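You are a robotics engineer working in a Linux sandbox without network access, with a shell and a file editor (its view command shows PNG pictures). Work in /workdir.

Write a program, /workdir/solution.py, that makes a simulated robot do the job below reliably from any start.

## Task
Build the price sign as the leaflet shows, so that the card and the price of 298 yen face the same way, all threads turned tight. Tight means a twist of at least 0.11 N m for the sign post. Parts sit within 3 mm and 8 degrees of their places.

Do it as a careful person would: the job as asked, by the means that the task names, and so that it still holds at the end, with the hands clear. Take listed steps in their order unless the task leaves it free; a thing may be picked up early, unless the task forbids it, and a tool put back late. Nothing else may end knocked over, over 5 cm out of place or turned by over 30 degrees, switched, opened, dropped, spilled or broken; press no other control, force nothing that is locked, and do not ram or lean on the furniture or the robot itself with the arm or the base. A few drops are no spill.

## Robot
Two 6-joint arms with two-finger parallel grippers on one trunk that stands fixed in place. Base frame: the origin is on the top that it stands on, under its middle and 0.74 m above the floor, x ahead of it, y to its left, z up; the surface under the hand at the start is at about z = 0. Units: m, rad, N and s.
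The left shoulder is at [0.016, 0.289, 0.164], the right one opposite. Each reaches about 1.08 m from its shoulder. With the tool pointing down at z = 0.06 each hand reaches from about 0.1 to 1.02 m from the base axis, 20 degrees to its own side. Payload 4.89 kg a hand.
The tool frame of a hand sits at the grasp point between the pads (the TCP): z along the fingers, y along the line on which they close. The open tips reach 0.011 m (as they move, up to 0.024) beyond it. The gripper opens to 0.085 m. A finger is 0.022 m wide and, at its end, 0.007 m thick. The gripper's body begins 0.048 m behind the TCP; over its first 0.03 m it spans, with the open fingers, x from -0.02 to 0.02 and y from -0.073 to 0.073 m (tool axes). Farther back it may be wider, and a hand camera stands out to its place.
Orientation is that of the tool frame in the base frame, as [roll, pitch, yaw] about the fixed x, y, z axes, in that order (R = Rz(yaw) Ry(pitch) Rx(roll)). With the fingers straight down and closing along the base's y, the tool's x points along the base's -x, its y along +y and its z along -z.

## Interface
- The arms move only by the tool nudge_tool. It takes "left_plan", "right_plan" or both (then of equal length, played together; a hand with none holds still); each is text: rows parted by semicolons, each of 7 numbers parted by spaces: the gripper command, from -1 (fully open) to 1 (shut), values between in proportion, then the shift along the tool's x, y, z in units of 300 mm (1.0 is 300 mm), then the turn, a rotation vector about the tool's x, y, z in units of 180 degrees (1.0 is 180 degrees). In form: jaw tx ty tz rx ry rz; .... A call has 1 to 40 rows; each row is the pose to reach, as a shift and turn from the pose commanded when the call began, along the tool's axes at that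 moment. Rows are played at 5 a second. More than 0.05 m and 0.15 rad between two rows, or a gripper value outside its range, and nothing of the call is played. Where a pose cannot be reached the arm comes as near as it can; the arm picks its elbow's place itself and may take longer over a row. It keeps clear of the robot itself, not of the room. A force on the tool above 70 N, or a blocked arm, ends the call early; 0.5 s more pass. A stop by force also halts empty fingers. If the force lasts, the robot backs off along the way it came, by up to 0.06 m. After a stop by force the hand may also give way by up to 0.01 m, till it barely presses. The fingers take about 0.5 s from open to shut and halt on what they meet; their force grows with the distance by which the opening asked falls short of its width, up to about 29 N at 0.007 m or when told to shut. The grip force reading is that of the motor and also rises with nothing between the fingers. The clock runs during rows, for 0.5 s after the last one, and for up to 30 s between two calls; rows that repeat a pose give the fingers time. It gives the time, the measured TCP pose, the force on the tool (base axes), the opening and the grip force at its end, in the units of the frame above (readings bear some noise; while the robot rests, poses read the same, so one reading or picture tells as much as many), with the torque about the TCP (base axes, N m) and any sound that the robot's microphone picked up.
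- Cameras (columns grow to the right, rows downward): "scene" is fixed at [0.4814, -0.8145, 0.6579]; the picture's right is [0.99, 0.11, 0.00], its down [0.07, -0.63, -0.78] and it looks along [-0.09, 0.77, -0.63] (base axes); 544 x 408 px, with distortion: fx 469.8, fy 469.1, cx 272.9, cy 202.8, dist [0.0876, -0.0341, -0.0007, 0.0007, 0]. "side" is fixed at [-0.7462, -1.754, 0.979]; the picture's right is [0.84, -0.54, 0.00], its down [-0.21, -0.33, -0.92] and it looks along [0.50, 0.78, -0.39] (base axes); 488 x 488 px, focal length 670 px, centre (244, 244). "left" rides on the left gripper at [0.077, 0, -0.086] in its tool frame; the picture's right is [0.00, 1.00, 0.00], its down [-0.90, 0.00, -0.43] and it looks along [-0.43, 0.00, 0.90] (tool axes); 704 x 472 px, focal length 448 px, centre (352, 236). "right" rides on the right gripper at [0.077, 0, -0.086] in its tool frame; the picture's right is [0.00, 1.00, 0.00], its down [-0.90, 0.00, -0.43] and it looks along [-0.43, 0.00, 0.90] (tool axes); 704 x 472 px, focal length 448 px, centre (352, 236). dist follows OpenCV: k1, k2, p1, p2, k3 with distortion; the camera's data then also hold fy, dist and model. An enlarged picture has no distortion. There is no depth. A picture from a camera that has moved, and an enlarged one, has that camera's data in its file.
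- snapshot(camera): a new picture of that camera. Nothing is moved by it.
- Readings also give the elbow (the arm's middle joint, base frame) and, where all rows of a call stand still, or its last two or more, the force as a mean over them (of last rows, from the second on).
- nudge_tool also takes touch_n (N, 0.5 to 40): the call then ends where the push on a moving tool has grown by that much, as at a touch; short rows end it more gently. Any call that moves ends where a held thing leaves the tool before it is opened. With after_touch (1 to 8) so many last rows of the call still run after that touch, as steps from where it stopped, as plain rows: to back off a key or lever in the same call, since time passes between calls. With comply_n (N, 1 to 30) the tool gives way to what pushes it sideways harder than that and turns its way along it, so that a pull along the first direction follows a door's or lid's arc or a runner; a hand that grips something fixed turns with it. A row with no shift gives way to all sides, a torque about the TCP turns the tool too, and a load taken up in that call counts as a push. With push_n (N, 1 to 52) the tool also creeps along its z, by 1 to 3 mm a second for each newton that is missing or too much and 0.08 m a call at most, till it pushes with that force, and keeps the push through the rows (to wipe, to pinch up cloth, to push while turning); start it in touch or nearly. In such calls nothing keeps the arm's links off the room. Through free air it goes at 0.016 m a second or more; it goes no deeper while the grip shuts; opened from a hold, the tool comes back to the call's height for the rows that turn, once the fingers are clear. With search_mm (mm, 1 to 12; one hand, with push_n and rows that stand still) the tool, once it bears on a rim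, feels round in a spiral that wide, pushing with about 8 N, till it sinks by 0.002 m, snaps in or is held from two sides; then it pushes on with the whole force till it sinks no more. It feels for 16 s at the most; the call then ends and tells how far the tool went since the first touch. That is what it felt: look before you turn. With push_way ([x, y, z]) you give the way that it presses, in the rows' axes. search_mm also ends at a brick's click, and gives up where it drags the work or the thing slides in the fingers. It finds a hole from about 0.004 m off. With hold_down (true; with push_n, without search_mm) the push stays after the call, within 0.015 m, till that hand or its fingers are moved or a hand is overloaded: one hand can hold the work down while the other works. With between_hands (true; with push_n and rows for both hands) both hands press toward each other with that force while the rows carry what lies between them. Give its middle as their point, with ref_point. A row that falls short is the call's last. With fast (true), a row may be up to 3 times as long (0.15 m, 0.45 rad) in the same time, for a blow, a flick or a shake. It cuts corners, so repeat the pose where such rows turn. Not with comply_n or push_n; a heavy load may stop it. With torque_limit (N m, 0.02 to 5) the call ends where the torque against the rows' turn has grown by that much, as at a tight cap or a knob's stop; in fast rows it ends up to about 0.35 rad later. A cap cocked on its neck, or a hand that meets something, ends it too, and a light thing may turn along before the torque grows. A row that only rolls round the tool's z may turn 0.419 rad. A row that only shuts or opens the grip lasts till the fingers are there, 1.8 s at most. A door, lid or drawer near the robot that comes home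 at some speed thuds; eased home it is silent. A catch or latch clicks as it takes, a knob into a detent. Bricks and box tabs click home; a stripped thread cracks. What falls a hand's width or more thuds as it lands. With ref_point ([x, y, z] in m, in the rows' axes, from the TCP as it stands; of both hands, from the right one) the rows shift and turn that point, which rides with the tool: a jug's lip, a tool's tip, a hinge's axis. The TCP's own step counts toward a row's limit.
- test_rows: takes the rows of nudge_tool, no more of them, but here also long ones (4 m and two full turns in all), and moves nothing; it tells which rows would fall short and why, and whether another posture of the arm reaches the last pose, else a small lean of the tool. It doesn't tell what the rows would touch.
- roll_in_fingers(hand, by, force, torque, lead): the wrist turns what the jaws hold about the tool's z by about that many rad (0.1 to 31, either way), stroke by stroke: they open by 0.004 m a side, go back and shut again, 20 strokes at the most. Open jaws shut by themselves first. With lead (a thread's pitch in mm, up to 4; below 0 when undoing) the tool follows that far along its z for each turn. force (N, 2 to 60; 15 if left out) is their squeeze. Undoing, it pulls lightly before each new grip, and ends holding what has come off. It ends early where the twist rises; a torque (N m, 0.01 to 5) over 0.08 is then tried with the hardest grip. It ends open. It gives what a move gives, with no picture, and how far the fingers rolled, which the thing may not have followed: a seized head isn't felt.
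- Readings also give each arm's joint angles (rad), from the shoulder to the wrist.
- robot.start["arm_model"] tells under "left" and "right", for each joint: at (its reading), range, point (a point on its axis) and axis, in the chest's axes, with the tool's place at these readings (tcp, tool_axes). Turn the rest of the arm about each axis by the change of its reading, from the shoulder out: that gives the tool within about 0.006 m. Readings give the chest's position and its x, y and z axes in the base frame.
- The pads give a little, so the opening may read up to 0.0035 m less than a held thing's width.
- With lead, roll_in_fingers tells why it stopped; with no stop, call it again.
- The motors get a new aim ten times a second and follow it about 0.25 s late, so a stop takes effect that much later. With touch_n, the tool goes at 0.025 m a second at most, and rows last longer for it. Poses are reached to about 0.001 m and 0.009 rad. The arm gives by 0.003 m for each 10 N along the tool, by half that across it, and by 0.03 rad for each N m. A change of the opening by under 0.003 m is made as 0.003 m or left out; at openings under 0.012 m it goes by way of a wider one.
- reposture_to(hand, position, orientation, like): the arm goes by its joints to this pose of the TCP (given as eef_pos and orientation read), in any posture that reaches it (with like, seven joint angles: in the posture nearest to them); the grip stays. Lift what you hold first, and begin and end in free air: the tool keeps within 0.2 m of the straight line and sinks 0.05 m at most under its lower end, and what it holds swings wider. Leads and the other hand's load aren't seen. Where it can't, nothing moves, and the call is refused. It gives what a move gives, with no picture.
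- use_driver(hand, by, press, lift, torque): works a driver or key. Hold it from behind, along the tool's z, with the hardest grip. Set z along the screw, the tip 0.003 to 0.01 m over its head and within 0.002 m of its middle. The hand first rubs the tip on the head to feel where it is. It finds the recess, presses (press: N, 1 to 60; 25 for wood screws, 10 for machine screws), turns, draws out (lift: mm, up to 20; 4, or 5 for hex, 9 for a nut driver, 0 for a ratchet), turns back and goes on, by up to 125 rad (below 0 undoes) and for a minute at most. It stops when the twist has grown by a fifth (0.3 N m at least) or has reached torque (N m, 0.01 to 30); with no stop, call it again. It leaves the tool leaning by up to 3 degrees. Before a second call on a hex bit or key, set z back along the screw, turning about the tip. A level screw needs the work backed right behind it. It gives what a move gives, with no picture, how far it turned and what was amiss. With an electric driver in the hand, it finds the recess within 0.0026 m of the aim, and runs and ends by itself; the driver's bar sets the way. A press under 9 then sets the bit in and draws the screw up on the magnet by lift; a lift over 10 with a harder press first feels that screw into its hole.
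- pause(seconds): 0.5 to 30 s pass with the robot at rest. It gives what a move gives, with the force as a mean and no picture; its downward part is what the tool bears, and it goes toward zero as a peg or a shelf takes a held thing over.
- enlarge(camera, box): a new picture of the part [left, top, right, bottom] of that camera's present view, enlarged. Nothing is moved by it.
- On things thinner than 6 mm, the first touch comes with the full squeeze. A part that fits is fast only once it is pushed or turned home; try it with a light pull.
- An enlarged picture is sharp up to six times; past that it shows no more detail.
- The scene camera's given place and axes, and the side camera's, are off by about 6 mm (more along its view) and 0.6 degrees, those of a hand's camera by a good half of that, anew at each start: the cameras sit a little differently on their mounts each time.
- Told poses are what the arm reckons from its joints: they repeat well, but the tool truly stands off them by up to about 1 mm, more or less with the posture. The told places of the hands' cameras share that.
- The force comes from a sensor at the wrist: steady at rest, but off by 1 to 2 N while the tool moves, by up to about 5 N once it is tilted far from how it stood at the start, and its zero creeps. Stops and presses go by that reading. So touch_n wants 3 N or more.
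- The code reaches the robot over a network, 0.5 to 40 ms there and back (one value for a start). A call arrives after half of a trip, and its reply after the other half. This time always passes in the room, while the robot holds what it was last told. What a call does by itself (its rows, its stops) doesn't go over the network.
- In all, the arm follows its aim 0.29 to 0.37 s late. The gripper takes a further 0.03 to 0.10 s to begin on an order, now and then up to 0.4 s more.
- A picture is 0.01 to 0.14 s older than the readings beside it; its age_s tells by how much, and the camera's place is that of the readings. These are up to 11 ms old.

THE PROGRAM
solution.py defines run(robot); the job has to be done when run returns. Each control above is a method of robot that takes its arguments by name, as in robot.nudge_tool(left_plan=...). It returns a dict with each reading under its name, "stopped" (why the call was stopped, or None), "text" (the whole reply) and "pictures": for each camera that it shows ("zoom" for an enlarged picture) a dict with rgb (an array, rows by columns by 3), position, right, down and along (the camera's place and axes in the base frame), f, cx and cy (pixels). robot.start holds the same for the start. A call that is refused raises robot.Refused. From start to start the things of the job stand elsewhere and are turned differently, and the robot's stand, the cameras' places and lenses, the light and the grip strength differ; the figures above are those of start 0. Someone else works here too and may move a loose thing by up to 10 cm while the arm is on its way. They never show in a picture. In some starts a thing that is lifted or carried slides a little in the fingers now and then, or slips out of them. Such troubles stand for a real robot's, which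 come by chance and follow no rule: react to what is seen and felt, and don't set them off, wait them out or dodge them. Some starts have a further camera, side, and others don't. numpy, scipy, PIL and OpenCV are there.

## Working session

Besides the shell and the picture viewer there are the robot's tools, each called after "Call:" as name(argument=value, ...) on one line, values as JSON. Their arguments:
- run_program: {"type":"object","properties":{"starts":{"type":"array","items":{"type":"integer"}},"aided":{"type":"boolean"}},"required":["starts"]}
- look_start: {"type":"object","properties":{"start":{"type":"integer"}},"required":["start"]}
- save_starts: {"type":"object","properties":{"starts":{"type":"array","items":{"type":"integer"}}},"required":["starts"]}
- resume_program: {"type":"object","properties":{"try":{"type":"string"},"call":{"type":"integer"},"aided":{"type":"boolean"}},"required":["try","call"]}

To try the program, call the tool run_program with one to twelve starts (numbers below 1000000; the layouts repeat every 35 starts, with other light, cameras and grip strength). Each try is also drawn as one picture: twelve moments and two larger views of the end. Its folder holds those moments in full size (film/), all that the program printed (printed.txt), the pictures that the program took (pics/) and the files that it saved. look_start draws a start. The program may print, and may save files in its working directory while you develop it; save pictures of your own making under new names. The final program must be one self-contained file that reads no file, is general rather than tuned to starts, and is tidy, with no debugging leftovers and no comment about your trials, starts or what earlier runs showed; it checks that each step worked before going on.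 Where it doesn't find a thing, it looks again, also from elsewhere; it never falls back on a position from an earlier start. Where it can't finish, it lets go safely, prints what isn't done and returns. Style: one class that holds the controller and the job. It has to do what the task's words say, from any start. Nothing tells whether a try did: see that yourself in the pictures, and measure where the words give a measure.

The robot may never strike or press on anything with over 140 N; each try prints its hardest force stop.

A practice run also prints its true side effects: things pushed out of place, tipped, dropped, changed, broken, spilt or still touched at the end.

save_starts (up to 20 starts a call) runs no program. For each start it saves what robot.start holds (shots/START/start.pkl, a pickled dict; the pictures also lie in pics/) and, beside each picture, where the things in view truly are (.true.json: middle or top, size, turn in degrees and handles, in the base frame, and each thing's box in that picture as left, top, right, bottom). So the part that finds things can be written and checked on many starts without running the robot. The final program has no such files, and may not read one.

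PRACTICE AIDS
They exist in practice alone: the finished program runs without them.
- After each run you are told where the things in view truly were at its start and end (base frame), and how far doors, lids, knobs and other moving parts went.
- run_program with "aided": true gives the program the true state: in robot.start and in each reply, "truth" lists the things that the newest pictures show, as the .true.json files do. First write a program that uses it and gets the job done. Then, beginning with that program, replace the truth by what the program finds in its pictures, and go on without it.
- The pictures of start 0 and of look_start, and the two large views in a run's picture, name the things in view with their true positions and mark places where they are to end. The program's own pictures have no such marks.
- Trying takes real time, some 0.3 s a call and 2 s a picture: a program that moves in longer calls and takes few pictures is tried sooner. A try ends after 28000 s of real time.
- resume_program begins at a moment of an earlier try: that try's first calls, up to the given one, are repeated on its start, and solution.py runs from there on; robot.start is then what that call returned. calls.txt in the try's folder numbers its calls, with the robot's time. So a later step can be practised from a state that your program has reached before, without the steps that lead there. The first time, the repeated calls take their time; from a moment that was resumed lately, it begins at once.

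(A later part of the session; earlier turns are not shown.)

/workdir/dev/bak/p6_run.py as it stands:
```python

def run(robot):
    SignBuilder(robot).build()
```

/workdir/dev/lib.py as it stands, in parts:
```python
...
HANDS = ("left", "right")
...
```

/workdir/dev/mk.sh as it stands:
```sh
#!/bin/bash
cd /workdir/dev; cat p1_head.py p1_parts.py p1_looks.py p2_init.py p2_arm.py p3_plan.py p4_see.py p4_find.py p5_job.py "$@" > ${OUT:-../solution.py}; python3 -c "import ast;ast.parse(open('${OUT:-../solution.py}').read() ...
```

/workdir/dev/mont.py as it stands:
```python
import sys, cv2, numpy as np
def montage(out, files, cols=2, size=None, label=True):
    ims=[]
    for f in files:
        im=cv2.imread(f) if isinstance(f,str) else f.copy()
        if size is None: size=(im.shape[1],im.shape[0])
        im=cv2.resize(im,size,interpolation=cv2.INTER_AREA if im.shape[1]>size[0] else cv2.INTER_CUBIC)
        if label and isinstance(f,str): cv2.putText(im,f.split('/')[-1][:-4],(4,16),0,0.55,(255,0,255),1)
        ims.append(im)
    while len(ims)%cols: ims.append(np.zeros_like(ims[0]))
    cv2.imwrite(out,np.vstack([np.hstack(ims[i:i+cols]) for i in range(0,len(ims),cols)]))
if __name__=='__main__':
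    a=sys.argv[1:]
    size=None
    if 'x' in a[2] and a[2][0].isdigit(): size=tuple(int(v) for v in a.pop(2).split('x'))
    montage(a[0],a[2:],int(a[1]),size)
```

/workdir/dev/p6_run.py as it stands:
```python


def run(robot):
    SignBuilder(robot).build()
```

Call:
run_program(starts=[444,445,446,447,448,449,450,451,452,453,454])

```text
start 444: the program ran to its end; ended at 924 s after 374 calls; force stops 0; side effects: none; picture: runs/054_start444/film.png
truly, at the start (base frame, m): spacer tube middle [0.474, -0.126, 0.026], turned -158.0 degrees; red end cap middle [0.112, -0.09, 0.013], turned 104.0 degrees; spacer tube middle [0.395, -0.448, 0.026], turned 172.0 degrees; red end cap middle [0.347, -0.432, 0.013], turned 53.0 degrees; black price rail middle [0.22, 0.1, 0.011], turned -110.0 degrees; red card rail middle [0.116, -0.288, 0.011], turned -11.0 degrees; yen tile middle [0.325, 0.408, 0.034], turned -88.0 degrees; eight tile middle [0.329, 0.308, 0.034], turned -88.0 degrees; two tile middle [0.332, 0.258, 0.034], turned -88.0 degrees; nine tile middle [0.334, 0.208, 0.034], turned -88.0 degrees; croquette card middle [0.54, 0.175, 0.051], turned -99.0 degrees; orange offer flag middle [0.457, -0.076, 0.033], turned -169.0 degrees; sign post middle [0.431, -0.254, 0.088], turned 108.0 degrees; sign post middle [0.456, -0.33, 0.088], turned 108.0 degrees; card rack middle [0.541, 0.175, 0.01], turned -99.0 degrees; price sign leaflet middle [0.622, -0.226, 0.133], turned -88.0 degrees
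truly, at the end (base frame, m): spacer tube middle [0.36, 0.115, 0.098], turned 167.0 degrees; red end cap middle [0.36, 0.116, 0.159], turned 104.0 degrees; spacer tube middle [0.359, -0.095, 0.098], turned -102.0 degrees; red end cap middle [0.36, -0.095, 0.159], turned 171.0 degrees; black price rail middle [0.36, 0.011, 0.061], turned -90.0 degrees; red card rail middle [0.359, 0.01, 0.135], turned 90.0 degrees; yen tile middle [0.36, -0.054, 0.084], turned -90.0 degrees; eight tile middle [0.36, -0.011, 0.084], turned -90.0 degrees; two tile middle [0.36, 0.075, 0.084], turned -90.0 degrees; nine tile middle [0.36, 0.033, 0.084], turned -90.0 degrees; croquette card middle [0.359, 0.011, 0.175], turned -90.0 degrees; orange offer flag middle [0.36, 0.01, 0.241], turned 90.0 degrees; sign post middle [0.36, 0.115, 0.086], turned 121.0 degrees; sign post middle [0.36, -0.095, 0.086], turned 90.0 degrees; tasting cup middle [0.344, -0.78, 0.025], turned 90.0 degrees; tasting cup middle [0.262, -0.78, 0.025], turned 90.0 degrees
The sign is built.

start 445: the program ran to its end; ended at 1098 s after 454 calls; force stops 0; side effects: none; picture: runs/054_start445/film.png
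truly, at the start (base frame, m): spacer tube middle [0.506, -0.483, 0.026], turned 27.0 degrees; red end cap middle [0.122, -0.154, 0.013], turned 100.0 degrees; spacer tube middle [0.198, -0.125, 0.026], turned 103.0 degrees; red end cap middle [0.184, -0.19, 0.013], turned -116.0 degrees; black price rail middle [0.148, 0.244, 0.011], turned 136.0 degrees; red card rail middle [0.263, -0.291, 0.011], turned 96.0 degrees; yen tile middle [0.309, 0.327, 0.034], turned -91.0 degrees; eight tile middle [0.308, 0.227, 0.034], turned -91.0 degrees; two tile middle [0.307, 0.177, 0.034], turned -91.0 degrees; nine tile middle [0.306, 0.127, 0.034], turned -91.0 degrees; croquette card middle [0.466, 0.209, 0.051], turned -126.0 degrees; orange offer flag middle [0.344, -0.553, 0.033], turned 164.0 degrees; sign post middle [0.386, -0.377, 0.088], turned 112.0 degrees; sign post middle [0.416, -0.451, 0.088], turned 112.0 degrees; price sign leaflet middle [0.645, -0.322, 0.133], turned -89.0 degrees; sign foot middle [0.36, -0.09, 0.011], turned -90.0 degrees
truly, at the end (base frame, m): spacer tube middle [0.36, -0.195, 0.098], turned 112.0 degrees; red end cap middle [0.36, -0.195, 0.159], turned 130.0 degrees; spacer tube middle [0.36, 0.016, 0.098], turned 104.0 degrees; red end cap middle [0.36, 0.015, 0.159], turned -56.0 degrees; black price rail middle [0.36, -0.09, 0.061], turned 90.0 degrees; red card rail middle [0.36, -0.089, 0.135], turned 90.0 degrees; yen tile middle [0.36, -0.155, 0.084], turned -90.0 degrees; eight tile middle [0.36, -0.112, 0.084], turned -90.0 degrees; two tile middle [0.36, -0.026, 0.084], turned -90.0 degrees; nine tile middle [0.36, -0.069, 0.084], turned -90.0 degrees; croquette card middle [0.36, -0.09, 0.175], turned -90.0 degrees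; orange offer flag middle [0.359, -0.09, 0.241], turned -90.0 degrees; sign post middle [0.36, 0.015, 0.086], turned 147.0 degrees; sign post middle [0.36, -0.195, 0.086], turned 165.0 degrees; tasting cup middle [0.344, -0.88, 0.025], turned 90.0 degrees; tasting cup middle [0.262, -0.88, 0.025], turned 90.0 degrees
tile 9: the right arm did not get there (stopped in row 5 (right hand): the held thing left the tool; the commanded pose is now the measured one)
The sign is built.

start 446: the program ran to its end; ended at 1297 s after 483 calls; force stops 0; side effects: none; picture: runs/054_start446/film.png
truly, at the start (base frame, m): spacer tube middle [0.342, -0.105, 0.026], turned -179.0 degrees; red end cap middle [0.198, -0.188, 0.013], turned 33.0 degrees; spacer tube middle [0.341, -0.332, 0.026], turned -125.0 degrees; red end cap middle [0.223, -0.404, 0.013], turned -107.0 degrees; black price rail middle [0.163, 0.251, 0.011], turned 115.0 degrees; red card rail middle [0.194, -0.004, 0.011], turned -50.0 degrees; yen tile middle [0.285, 0.464, 0.034], turned -92.0 degrees; eight tile middle [0.282, 0.364, 0.034], turned -92.0 degrees; two tile middle [0.281, 0.314, 0.034], turned -92.0 degrees; nine tile middle [0.279, 0.264, 0.034], turned -92.0 degrees; croquette card middle [0.482, 0.279, 0.051], turned -99.0 degrees; orange offer flag middle [0.273, -0.219, 0.033], turned -55.0 degrees; sign post middle [0.414, -0.143, 0.088], turned 89.0 degrees; sign post middle [0.413, -0.223, 0.088], turned 89.0 degrees; price sign leaflet middle [0.623, -0.106, 0.133], turned -81.0 degrees; peg block middle [0.414, -0.183, 0.012], turned -91.0 degrees
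truly, at the end (base frame, m): spacer tube middle [0.36, 0.165, 0.098], turned -179.0 degrees; red end cap middle [0.36, 0.165, 0.159], turned 93.0 degrees; spacer tube middle [0.36, -0.044, 0.098], turned -69.0 degrees; red end cap middle [0.36, -0.045, 0.159], turned -106.0 degrees; black price rail middle [0.359, 0.06, 0.061], turned 90.0 degrees; red card rail middle [0.36, 0.061, 0.135], turned -90.0 degrees; yen tile middle [0.359, -0.005, 0.084], turned -90.0 degrees; eight tile middle [0.359, 0.038, 0.084], turned -90.0 degrees; two tile middle [0.359, 0.124, 0.084], turned -90.0 degrees; nine tile middle [0.359, 0.081, 0.084], turned -90.0 degrees; croquette card middle [0.36, 0.061, 0.175], turned -90.0 degrees; orange offer flag middle [0.36, 0.06, 0.241], turned 90.0 degrees; sign post middle [0.359, 0.165, 0.086], turned 105.0 degrees; sign post middle [0.36, -0.045, 0.086], turned 120.0 degrees; tasting cup middle [0.344, -0.73, 0.025], turned 90.0 degrees; tasting cup middle [0.262, -0.73, 0.025], turned 90.0 degrees
black rail: the black rail sits too far askew in the fingers
red rail: the right arm did not get there (stopped in row 13 (right hand): the held thing left the tool; the commanded pose is now the measured one)
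The sign is built.

start 447: the program ran to its end; ended at 894 s after 356 calls; force stops 0; side effects: none; picture: runs/054_start447/film.png
truly, at the start (base frame, m): spacer tube middle [0.28, -0.135, 0.026], turned 2.0 degrees; red end cap middle [0.185, -0.322, 0.013], turned 103.0 degrees; spacer tube middle [0.279, -0.192, 0.026], turned -44.0 degrees; red end cap middle [0.396, -0.386, 0.013], turned -101.0 degrees; black price rail middle [0.226, 0.189, 0.011], turned 93.0 degrees; red card rail middle [0.113, -0.124, 0.011], turned 105.0 degrees; yen tile middle [0.332, 0.44, 0.034], turned -86.0 degrees; eight tile middle [0.34, 0.34, 0.034], turned -86.0 degrees; two tile middle [0.344, 0.291, 0.034], turned -86.0 degrees; nine tile middle [0.348, 0.241, 0.034], turned -86.0 degrees; croquette card middle [0.524, 0.237, 0.051], turned -58.0 degrees; orange offer flag middle [0.236, -0.475, 0.033], turned -116.0 degrees; sign post middle [0.475, -0.141, 0.088], turned 91.0 degrees; sign post middle [0.477, -0.221, 0.088], turned 91.0 degrees; card rack middle [0.525, 0.238, 0.01], turned -58.0 degrees; price sign leaflet middle [0.639, -0.143, 0.133], turned -86.0 degrees
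truly, at the end (base frame, m): spacer tube middle [0.36, 0.115, 0.098], turned 2.0 degrees; red end cap middle [0.36, 0.115, 0.159], turned 163.0 degrees; spacer tube middle [0.36, -0.095, 0.098], turned -44.0 degrees; red end cap middle [0.359, -0.094, 0.159], turned 18.0 degrees; black price rail middle [0.36, 0.011, 0.061], turned 90.0 degrees; red card rail middle [0.359, 0.01, 0.135], turned 90.0 degrees; yen tile middle [0.36, -0.053, 0.084], turned -90.0 degrees; eight tile middle [0.36, -0.011, 0.084], turned -90.0 degrees; two tile middle [0.36, 0.076, 0.084], turned -90.0 degrees; nine tile middle [0.36, 0.033, 0.084], turned -90.0 degrees; croquette card middle [0.359, 0.01, 0.175], turned -90.0 degrees; orange offer flag middle [0.359, 0.012, 0.241], turned -90.0 degrees; sign post middle [0.36, 0.115, 0.086], turned 90.0 degrees; sign post middle [0.359, -0.095, 0.086], turned 89.0 degrees; tasting cup middle [0.344, -0.78, 0.025], turned 90.0 degrees; tasting cup middle [0.262, -0.78, 0.025], turned 90.0 degrees
The sign is built.

start 448: the program ran to its end; ended at 993 s after 382 calls; force stops 0; side effects: none; picture: runs/054_start448/film.png
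truly, at the start (base frame, m): spacer tube middle [0.403, -0.272, 0.026], turned 100.0 degrees; red end cap middle [0.282, -0.216, 0.013], turned -89.0 degrees; spacer tube middle [0.47, -0.067, 0.026], turned -119.0 degrees; red end cap middle [0.131, -0.278, 0.013], turned 35.0 degrees; black price rail middle [0.233, 0.063, 0.011], turned -85.0 degrees; red card rail middle [0.141, -0.077, 0.011], turned -82.0 degrees; yen tile middle [0.305, 0.436, 0.034], turned -89.0 degrees; eight tile middle [0.307, 0.336, 0.034], turned -89.0 degrees; two tile middle [0.308, 0.286, 0.034], turned -89.0 degrees; nine tile middle [0.31, 0.236, 0.034], turned -89.0 degrees; croquette card middle [0.496, 0.256, 0.051], turned -125.0 degrees; orange offer flag middle [0.215, -0.181, 0.033], turned 1.0 degrees; sign post middle [0.475, -0.193, 0.088], turned 103.0 degrees; sign post middle [0.493, -0.271, 0.088], turned 103.0 degrees; price sign leaflet middle [0.654, -0.251, 0.133], turned -93.0 degrees; peg block middle [0.484, -0.232, 0.012], turned -77.0 degrees
truly, at the end (base frame, m): spacer tube middle [0.36, -0.095, 0.098], turned 100.0 degrees; red end cap middle [0.36, 0.115, 0.159], turned -119.0 degrees; spacer tube middle [0.36, 0.115, 0.098], turned -149.0 degrees; red end cap middle [0.359, -0.095, 0.159], turned 35.0 degrees; black price rail middle [0.36, 0.01, 0.061], turned -90.0 degrees; red card rail middle [0.36, 0.01, 0.135], turned -90.0 degrees; yen tile middle [0.36, -0.054, 0.084], turned -90.0 degrees; eight tile middle [0.36, -0.012, 0.084], turned -90.0 degrees; two tile middle [0.36, 0.074, 0.084], turned -90.0 degrees; nine tile middle [0.36, 0.032, 0.084], turned -90.0 degrees; croquette card middle [0.359, 0.011, 0.175], turned -90.0 degrees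; orange offer flag middle [0.359, 0.009, 0.241], turned 90.0 degrees; sign post middle [0.36, 0.115, 0.086], turned 123.0 degrees; sign post middle [0.359, -0.095, 0.086], turned 90.0 degrees; tasting cup middle [0.344, -0.78, 0.025], turned 90.0 degrees; tasting cup middle [0.262, -0.78, 0.025], turned 90.0 degrees
The sign is built.

start 449: the program ran to its end; ended at 1909 s after 476 calls; force stops 0; side effects: none; picture: runs/054_start449/film.png
truly, at the start (base frame, m): spacer tube middle [0.145, -0.175, 0.026], turned -44.0 degrees; red end cap middle [0.198, -0.311, 0.013], turned -62.0 degrees; spacer tube middle [0.279, -0.266, 0.026], turned 6.0 degrees; red end cap middle [0.234, -0.378, 0.013], turned -24.0 degrees; black price rail middle [0.243, 0.103, 0.011], turned 89.0 degrees; red card rail middle [0.169, 0.033, 0.011], turned 93.0 degrees; yen tile middle [0.306, 0.41, 0.034], turned -89.0 degrees; eight tile middle [0.308, 0.31, 0.034], turned -89.0 degrees; two tile middle [0.309, 0.26, 0.034], turned -89.0 degrees; nine tile middle [0.31, 0.21, 0.034], turned -89.0 degrees; croquette card middle [0.427, 0.286, 0.051], turned -60.0 degrees; orange offer flag middle [0.395, -0.52, 0.033], turned -115.0 degrees; sign post middle [0.373, -0.206, 0.088], turned 104.0 degrees; sign post middle [0.392, -0.284, 0.088], turned 104.0 degrees; price sign leaflet middle [0.637, -0.187, 0.133], turned -83.0 degrees; peg block middle [0.382, -0.245, 0.012], turned -76.0 degrees
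truly, at the end (base frame, m): spacer tube middle [0.36, 0.116, 0.098], turned -44.0 degrees; red end cap middle [0.36, 0.116, 0.159], turned -63.0 degrees; spacer tube middle [0.359, -0.094, 0.098], turned 7.0 degrees; red end cap middle [0.359, -0.095, 0.159], turned 10.0 degrees; black price rail middle [0.359, 0.011, 0.061], turned 90.0 degrees; red card rail middle [0.359, 0.011, 0.135], turned 90.0 degrees; yen tile middle [0.359, -0.053, 0.084], turned -90.0 degrees; eight tile middle [0.36, -0.01, 0.084], turned -90.0 degrees; two tile middle [0.36, 0.076, 0.084], turned -90.0 degrees; nine tile middle [0.36, 0.033, 0.084], turned -90.0 degrees; croquette card middle [0.35, 0.236, 0.018], turned -68.0 degrees; orange offer flag middle [0.395, -0.52, 0.033], turned -115.0 degrees; sign post middle [0.36, 0.116, 0.086], turned 104.0 degrees; sign post middle [0.359, -0.094, 0.086], turned 89.0 degrees; tasting cup middle [0.344, -0.78, 0.025], turned 90.0 degrees; tasting cup middle [0.262, -0.78, 0.025], turned 90.0 degrees
card: the right arm did not get there (stopped in row 7 (right hand): the held thing left the tool; the commanded pose is now the measured one)
card: the two hands find no way to lift the card
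card: the two hands find no way to lift the card
card: the two hands find no way to lift the card
card: the two hands find no way to lift the card
card: the two hands find no way to lift the card
card: the two hands find no way to lift the card
card: the two hands find no way to lift the card
card: the two hands find no way to lift the card
card: the two hands find no way to lift the card
Giving up: the card could not be mounted.
Not done: card, flag.

start 450: the program ran to its end; ended at 979 s after 393 calls; force stops 0; side effects: none; picture: runs/054_start450/film.png
truly, at the start (base frame, m): spacer tube middle [0.428, -0.112, 0.026], turned 144.0 degrees; red end cap middle [0.142, -0.061, 0.013], turned -153.0 degrees; spacer tube middle [0.357, -0.431, 0.026], turned -126.0 degrees; red end cap middle [0.238, -0.238, 0.013], turned 175.0 degrees; black price rail middle [0.204, 0.306, 0.011], turned 110.0 degrees; red card rail middle [0.233, -0.003, 0.011], turned -99.0 degrees; yen tile middle [0.314, 0.462, 0.034], turned -87.0 degrees; eight tile middle [0.32, 0.362, 0.034], turned -87.0 degrees; two tile middle [0.322, 0.312, 0.034], turned -87.0 degrees; nine tile middle [0.325, 0.262, 0.034], turned -87.0 degrees; croquette card middle [0.431, 0.357, 0.051], turned -100.0 degrees; orange offer flag middle [0.196, -0.371, 0.033], turned -90.0 degrees; sign post middle [0.367, -0.217, 0.088], turned 104.0 degrees; sign post middle [0.387, -0.294, 0.088], turned 104.0 degrees; price sign leaflet middle [0.591, -0.093, 0.133], turned -90.0 degrees; peg block middle [0.377, -0.255, 0.012], turned -76.0 degrees
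truly, at the end (base frame, m): spacer tube middle [0.36, 0.165, 0.098], turned 114.0 degrees; red end cap middle [0.359, 0.165, 0.159], turned -123.0 degrees; spacer tube middle [0.36, -0.045, 0.098], turned -36.0 degrees; red end cap middle [0.36, -0.045, 0.159], turned -95.0 degrees; black price rail middle [0.36, 0.06, 0.061], turned 90.0 degrees; red card rail middle [0.36, 0.06, 0.135], turned -90.0 degrees; yen tile middle [0.36, -0.005, 0.084], turned -90.0 degrees; eight tile middle [0.36, 0.038, 0.084], turned -90.0 degrees; two tile middle [0.36, 0.124, 0.084], turned -90.0 degrees; nine tile middle [0.36, 0.081, 0.084], turned -90.0 degrees; croquette card middle [0.361, 0.06, 0.175], turned -90.0 degrees; orange offer flag middle [0.361, 0.06, 0.241], turned -90.0 degrees; sign post middle [0.359, 0.165, 0.086], turned 120.0 degrees; sign post middle [0.36, -0.045, 0.086], turned 179.0 degrees; tasting cup middle [0.344, -0.73, 0.025], turned 90.0 degrees; tasting cup middle [0.262, -0.73, 0.025], turned 90.0 degrees
The sign is built.

start 451: the program ran to its end; ended at 921 s after 372 calls; force stops 0; side effects: none; picture: runs/054_start451/film.png
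truly, at the start (base frame, m): spacer tube middle [0.471, -0.15, 0.026], turned 85.0 degrees; red end cap middle [0.155, -0.214, 0.013], turned -93.0 degrees; spacer tube middle [0.331, -0.227, 0.026], turned 89.0 degrees; red end cap middle [0.164, -0.283, 0.013], turned 48.0 degrees; black price rail middle [0.454, 0.091, 0.011], turned 95.0 degrees; red card rail middle [0.173, 0.026, 0.011], turned 96.0 degrees; yen tile middle [0.349, 0.448, 0.034], turned -92.0 degrees; eight tile middle [0.346, 0.348, 0.034], turned -92.0 degrees; two tile middle [0.344, 0.298, 0.034], turned -92.0 degrees; nine tile middle [0.343, 0.248, 0.034], turned -92.0 degrees; croquette card middle [0.436, 0.342, 0.051], turned -84.0 degrees; orange offer flag middle [0.359, -0.363, 0.033], turned -42.0 degrees; sign post middle [0.442, -0.223, 0.088], turned 91.0 degrees; sign post middle [0.443, -0.303, 0.088], turned 91.0 degrees; price sign leaflet middle [0.628, -0.272, 0.133], turned -93.0 degrees; peg block middle [0.443, -0.263, 0.012], turned -89.0 degrees
truly, at the end (base frame, m): spacer tube middle [0.359, 0.116, 0.098], turned 55.0 degrees; red end cap middle [0.359, 0.116, 0.159], turned -124.0 degrees; spacer tube middle [0.357, -0.094, 0.098], turned 89.0 degrees; red end cap middle [0.357, -0.094, 0.159], turned 47.0 degrees; black price rail middle [0.358, 0.011, 0.061], turned 90.0 degrees; red card rail middle [0.358, 0.011, 0.135], turned 89.0 degrees; yen tile middle [0.358, -0.053, 0.084], turned -91.0 degrees; eight tile middle [0.359, -0.011, 0.084], turned -90.0 degrees; two tile middle [0.359, 0.075, 0.084], turned -91.0 degrees; nine tile middle [0.359, 0.032, 0.084], turned -90.0 degrees; croquette card middle [0.359, 0.011, 0.175], turned -91.0 degrees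; orange offer flag middle [0.358, 0.01, 0.241], turned 89.0 degrees; sign post middle [0.359, 0.116, 0.086], turned 84.0 degrees; sign post middle [0.358, -0.094, 0.086], turned 89.0 degrees; tasting cup middle [0.344, -0.78, 0.025], turned 90.0 degrees; tasting cup middle [0.262, -0.78, 0.025], turned 90.0 degrees
The sign is built.

start 452: the program ran to its end; ended at 967 s after 401 calls; force stops 0; side effects: none; picture: runs/054_start452/film.png
truly, at the start (base frame, m): spacer tube middle [0.289, -0.06, 0.026], turned 27.0 degrees; red end cap middle [0.266, -0.204, 0.013], turned -84.0 degrees; spacer tube middle [0.261, 0.054, 0.026], turned -164.0 degrees; red end cap middle [0.215, 0.0, 0.013], turned 126.0 degrees; black price rail middle [0.078, 0.155, 0.011], turned 38.0 degrees; red card rail middle [0.153, -0.181, 0.011], turned 83.0 degrees; yen tile middle [0.282, 0.491, 0.034], turned -77.0 degrees; eight tile middle [0.304, 0.393, 0.034], turned -77.0 degrees; two tile middle [0.315, 0.344, 0.034], turned -77.0 degrees; nine tile middle [0.326, 0.296, 0.034], turned -77.0 degrees; croquette card middle [0.48, 0.432, 0.051], turned -75.0 degrees; orange offer flag middle [0.307, -0.297, 0.033], turned -77.0 degrees; sign post middle [0.437, -0.136, 0.088], turned 81.0 degrees; sign post middle [0.425, -0.215, 0.088], turned 81.0 degrees; card rack middle [0.482, 0.432, 0.01], turned -75.0 degrees; price sign leaflet middle [0.634, -0.027, 0.133], turned -98.0 degrees
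truly, at the end (base frame, m): spacer tube middle [0.36, 0.008, 0.098], turned 27.0 degrees; red end cap middle [0.36, 0.008, 0.159], turned -114.0 degrees; spacer tube middle [0.36, 0.218, 0.098], turned 166.0 degrees; red end cap middle [0.36, 0.217, 0.159], turned 96.0 degrees; black price rail middle [0.36, 0.113, 0.061], turned 90.0 degrees; red card rail middle [0.361, 0.112, 0.135], turned 90.0 degrees; yen tile middle [0.36, 0.049, 0.084], turned -90.0 degrees; eight tile middle [0.361, 0.091, 0.084], turned -90.0 degrees; two tile middle [0.361, 0.177, 0.084], turned -90.0 degrees; nine tile middle [0.36, 0.134, 0.084], turned -90.0 degrees; croquette card middle [0.36, 0.113, 0.175], turned -90.0 degrees; orange offer flag middle [0.36, 0.111, 0.241], turned 90.0 degrees; sign post middle [0.361, 0.218, 0.086], turned 122.0 degrees; sign post middle [0.36, 0.008, 0.086], turned 90.0 degrees; tasting cup middle [0.344, -0.68, 0.025], turned 90.0 degrees; clay teapot middle [0.193, -0.807, 0.032], turned 0.0 degrees
The sign is built.

start 453: the program ran to its end; ended at 1018 s after 432 calls; force stops 0; side effects: none; picture: runs/054_start453/film.png
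truly, at the start (base frame, m): spacer tube middle [0.253, 0.051, 0.026], turned -77.0 degrees; red end cap middle [0.397, -0.105, 0.013], turned -92.0 degrees; spacer tube middle [0.397, -0.373, 0.026], turned 122.0 degrees; red end cap middle [0.193, -0.378, 0.013], turned -149.0 degrees; black price rail middle [0.136, 0.037, 0.011], turned 73.0 degrees; red card rail middle [0.245, -0.152, 0.011], turned -105.0 degrees; yen tile middle [0.246, 0.422, 0.034], turned -97.0 degrees; eight tile middle [0.234, 0.323, 0.034], turned -97.0 degrees; two tile middle [0.228, 0.273, 0.034], turned -97.0 degrees; nine tile middle [0.222, 0.224, 0.034], turned -97.0 degrees; croquette card middle [0.494, 0.236, 0.051], turned -62.0 degrees; orange offer flag middle [0.226, -0.317, 0.033], turned -113.0 degrees; sign post middle [0.346, -0.19, 0.088], turned 94.0 degrees; sign post middle [0.352, -0.269, 0.088], turned 94.0 degrees; price sign leaflet middle [0.597, -0.14, 0.133], turned -92.0 degrees; card rack middle [0.495, 0.236, 0.01], turned -62.0 degrees
truly, at the end (base frame, m): spacer tube middle [0.359, 0.165, 0.098], turned -77.0 degrees; red end cap middle [0.359, 0.165, 0.159], turned 88.0 degrees; spacer tube middle [0.36, -0.044, 0.098], turned -147.0 degrees; red end cap middle [0.36, -0.045, 0.159], turned 61.0 degrees; black price rail middle [0.359, 0.061, 0.061], turned 90.0 degrees; red card rail middle [0.359, 0.06, 0.135], turned -90.0 degrees; yen tile middle [0.359, -0.004, 0.084], turned -90.0 degrees; eight tile middle [0.359, 0.039, 0.084], turned -90.0 degrees; two tile middle [0.359, 0.125, 0.084], turned -90.0 degrees; nine tile middle [0.359, 0.082, 0.084], turned -90.0 degrees; croquette card middle [0.359, 0.06, 0.175], turned -90.0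 degrees; orange offer flag middle [0.36, 0.06, 0.241], turned -90.0 degrees; sign post middle [0.359, 0.165, 0.086], turned 120.0 degrees; sign post middle [0.36, -0.045, 0.086], turned 128.0 degrees; tasting cup middle [0.344, -0.73, 0.025], turned 90.0 degrees; tasting cup middle [0.262, -0.73, 0.025], turned 90.0 degrees
post: the foot is not where it was
The sign is built.

start 454: the program ran to its end; ended at 1169 s after 514 calls; force stops 0; side effects: none; picture: runs/054_start454/film.png
truly, at the start (base frame, m): spacer tube middle [0.114, -0.01, 0.026], turned -172.0 degrees; red end cap middle [0.298, -0.056, 0.013], turned 83.0 degrees; spacer tube middle [0.416, -0.315, 0.026], turned -115.0 degrees; red end cap middle [0.23, -0.235, 0.013], turned -45.0 degrees; black price rail middle [0.053, 0.191, 0.011], turned 9.0 degrees; red card rail middle [0.217, 0.106, 0.011], turned -97.0 degrees; yen tile middle [0.265, 0.497, 0.034], turned -85.0 degrees; eight tile middle [0.273, 0.398, 0.034], turned -85.0 degrees; two tile middle [0.277, 0.348, 0.034], turned -85.0 degrees; nine tile middle [0.281, 0.298, 0.034], turned -85.0 degrees; croquette card middle [0.4, 0.406, 0.051], turned -67.0 degrees; orange offer flag middle [0.368, -0.327, 0.033], turned -74.0 degrees; sign post middle [0.318, -0.124, 0.088], turned 89.0 degrees; sign post middle [0.317, -0.204, 0.088], turned 89.0 degrees; price sign leaflet middle [0.589, -0.09, 0.133], turned -90.0 degrees; card rack middle [0.401, 0.406, 0.01], turned -67.0 degrees
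truly, at the end (base frame, m): red end cap middle [0.309, 0.216, 0.159], turned -127.0 degrees; spacer tube middle [0.31, 0.006, 0.098], turned 15.0 degrees; red end cap middle [0.31, 0.006, 0.159], turned 45.0 degrees; black price rail middle [0.309, 0.11, 0.061], turned 90.0 degrees; red card rail middle [0.31, 0.111, 0.135], turned -90.0 degrees; eight tile middle [0.309, 0.089, 0.084], turned -90.0 degrees; two tile middle [0.309, 0.175, 0.084], turned -90.0 degrees; nine tile middle [0.309, 0.131, 0.084], turned -90.0 degrees; croquette card middle [0.31, 0.111, 0.175], turned -90.0 degrees; orange offer flag middle [0.31, 0.111, 0.241], turned 90.0 degrees; sign post middle [0.309, 0.216, 0.086], turned 133.0 degrees; sign post middle [0.31, 0.006, 0.086], turned 120.0 degrees; tasting cup middle [0.294, -0.68, 0.025], turned 90.0 degrees; tasting cup middle [0.376, -0.68, 0.025], turned 90.0 degrees; tasting cup middle [0.212, -0.68, 0.025], turned 90.0 degrees; clay teapot middle [0.143, -0.807, 0.032], turned 0.0 degrees
tube: the left arm did not get there (stopped in row 5 (left hand): the held thing left the tool; the commanded pose is now the measured one)
The sign is built.
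```

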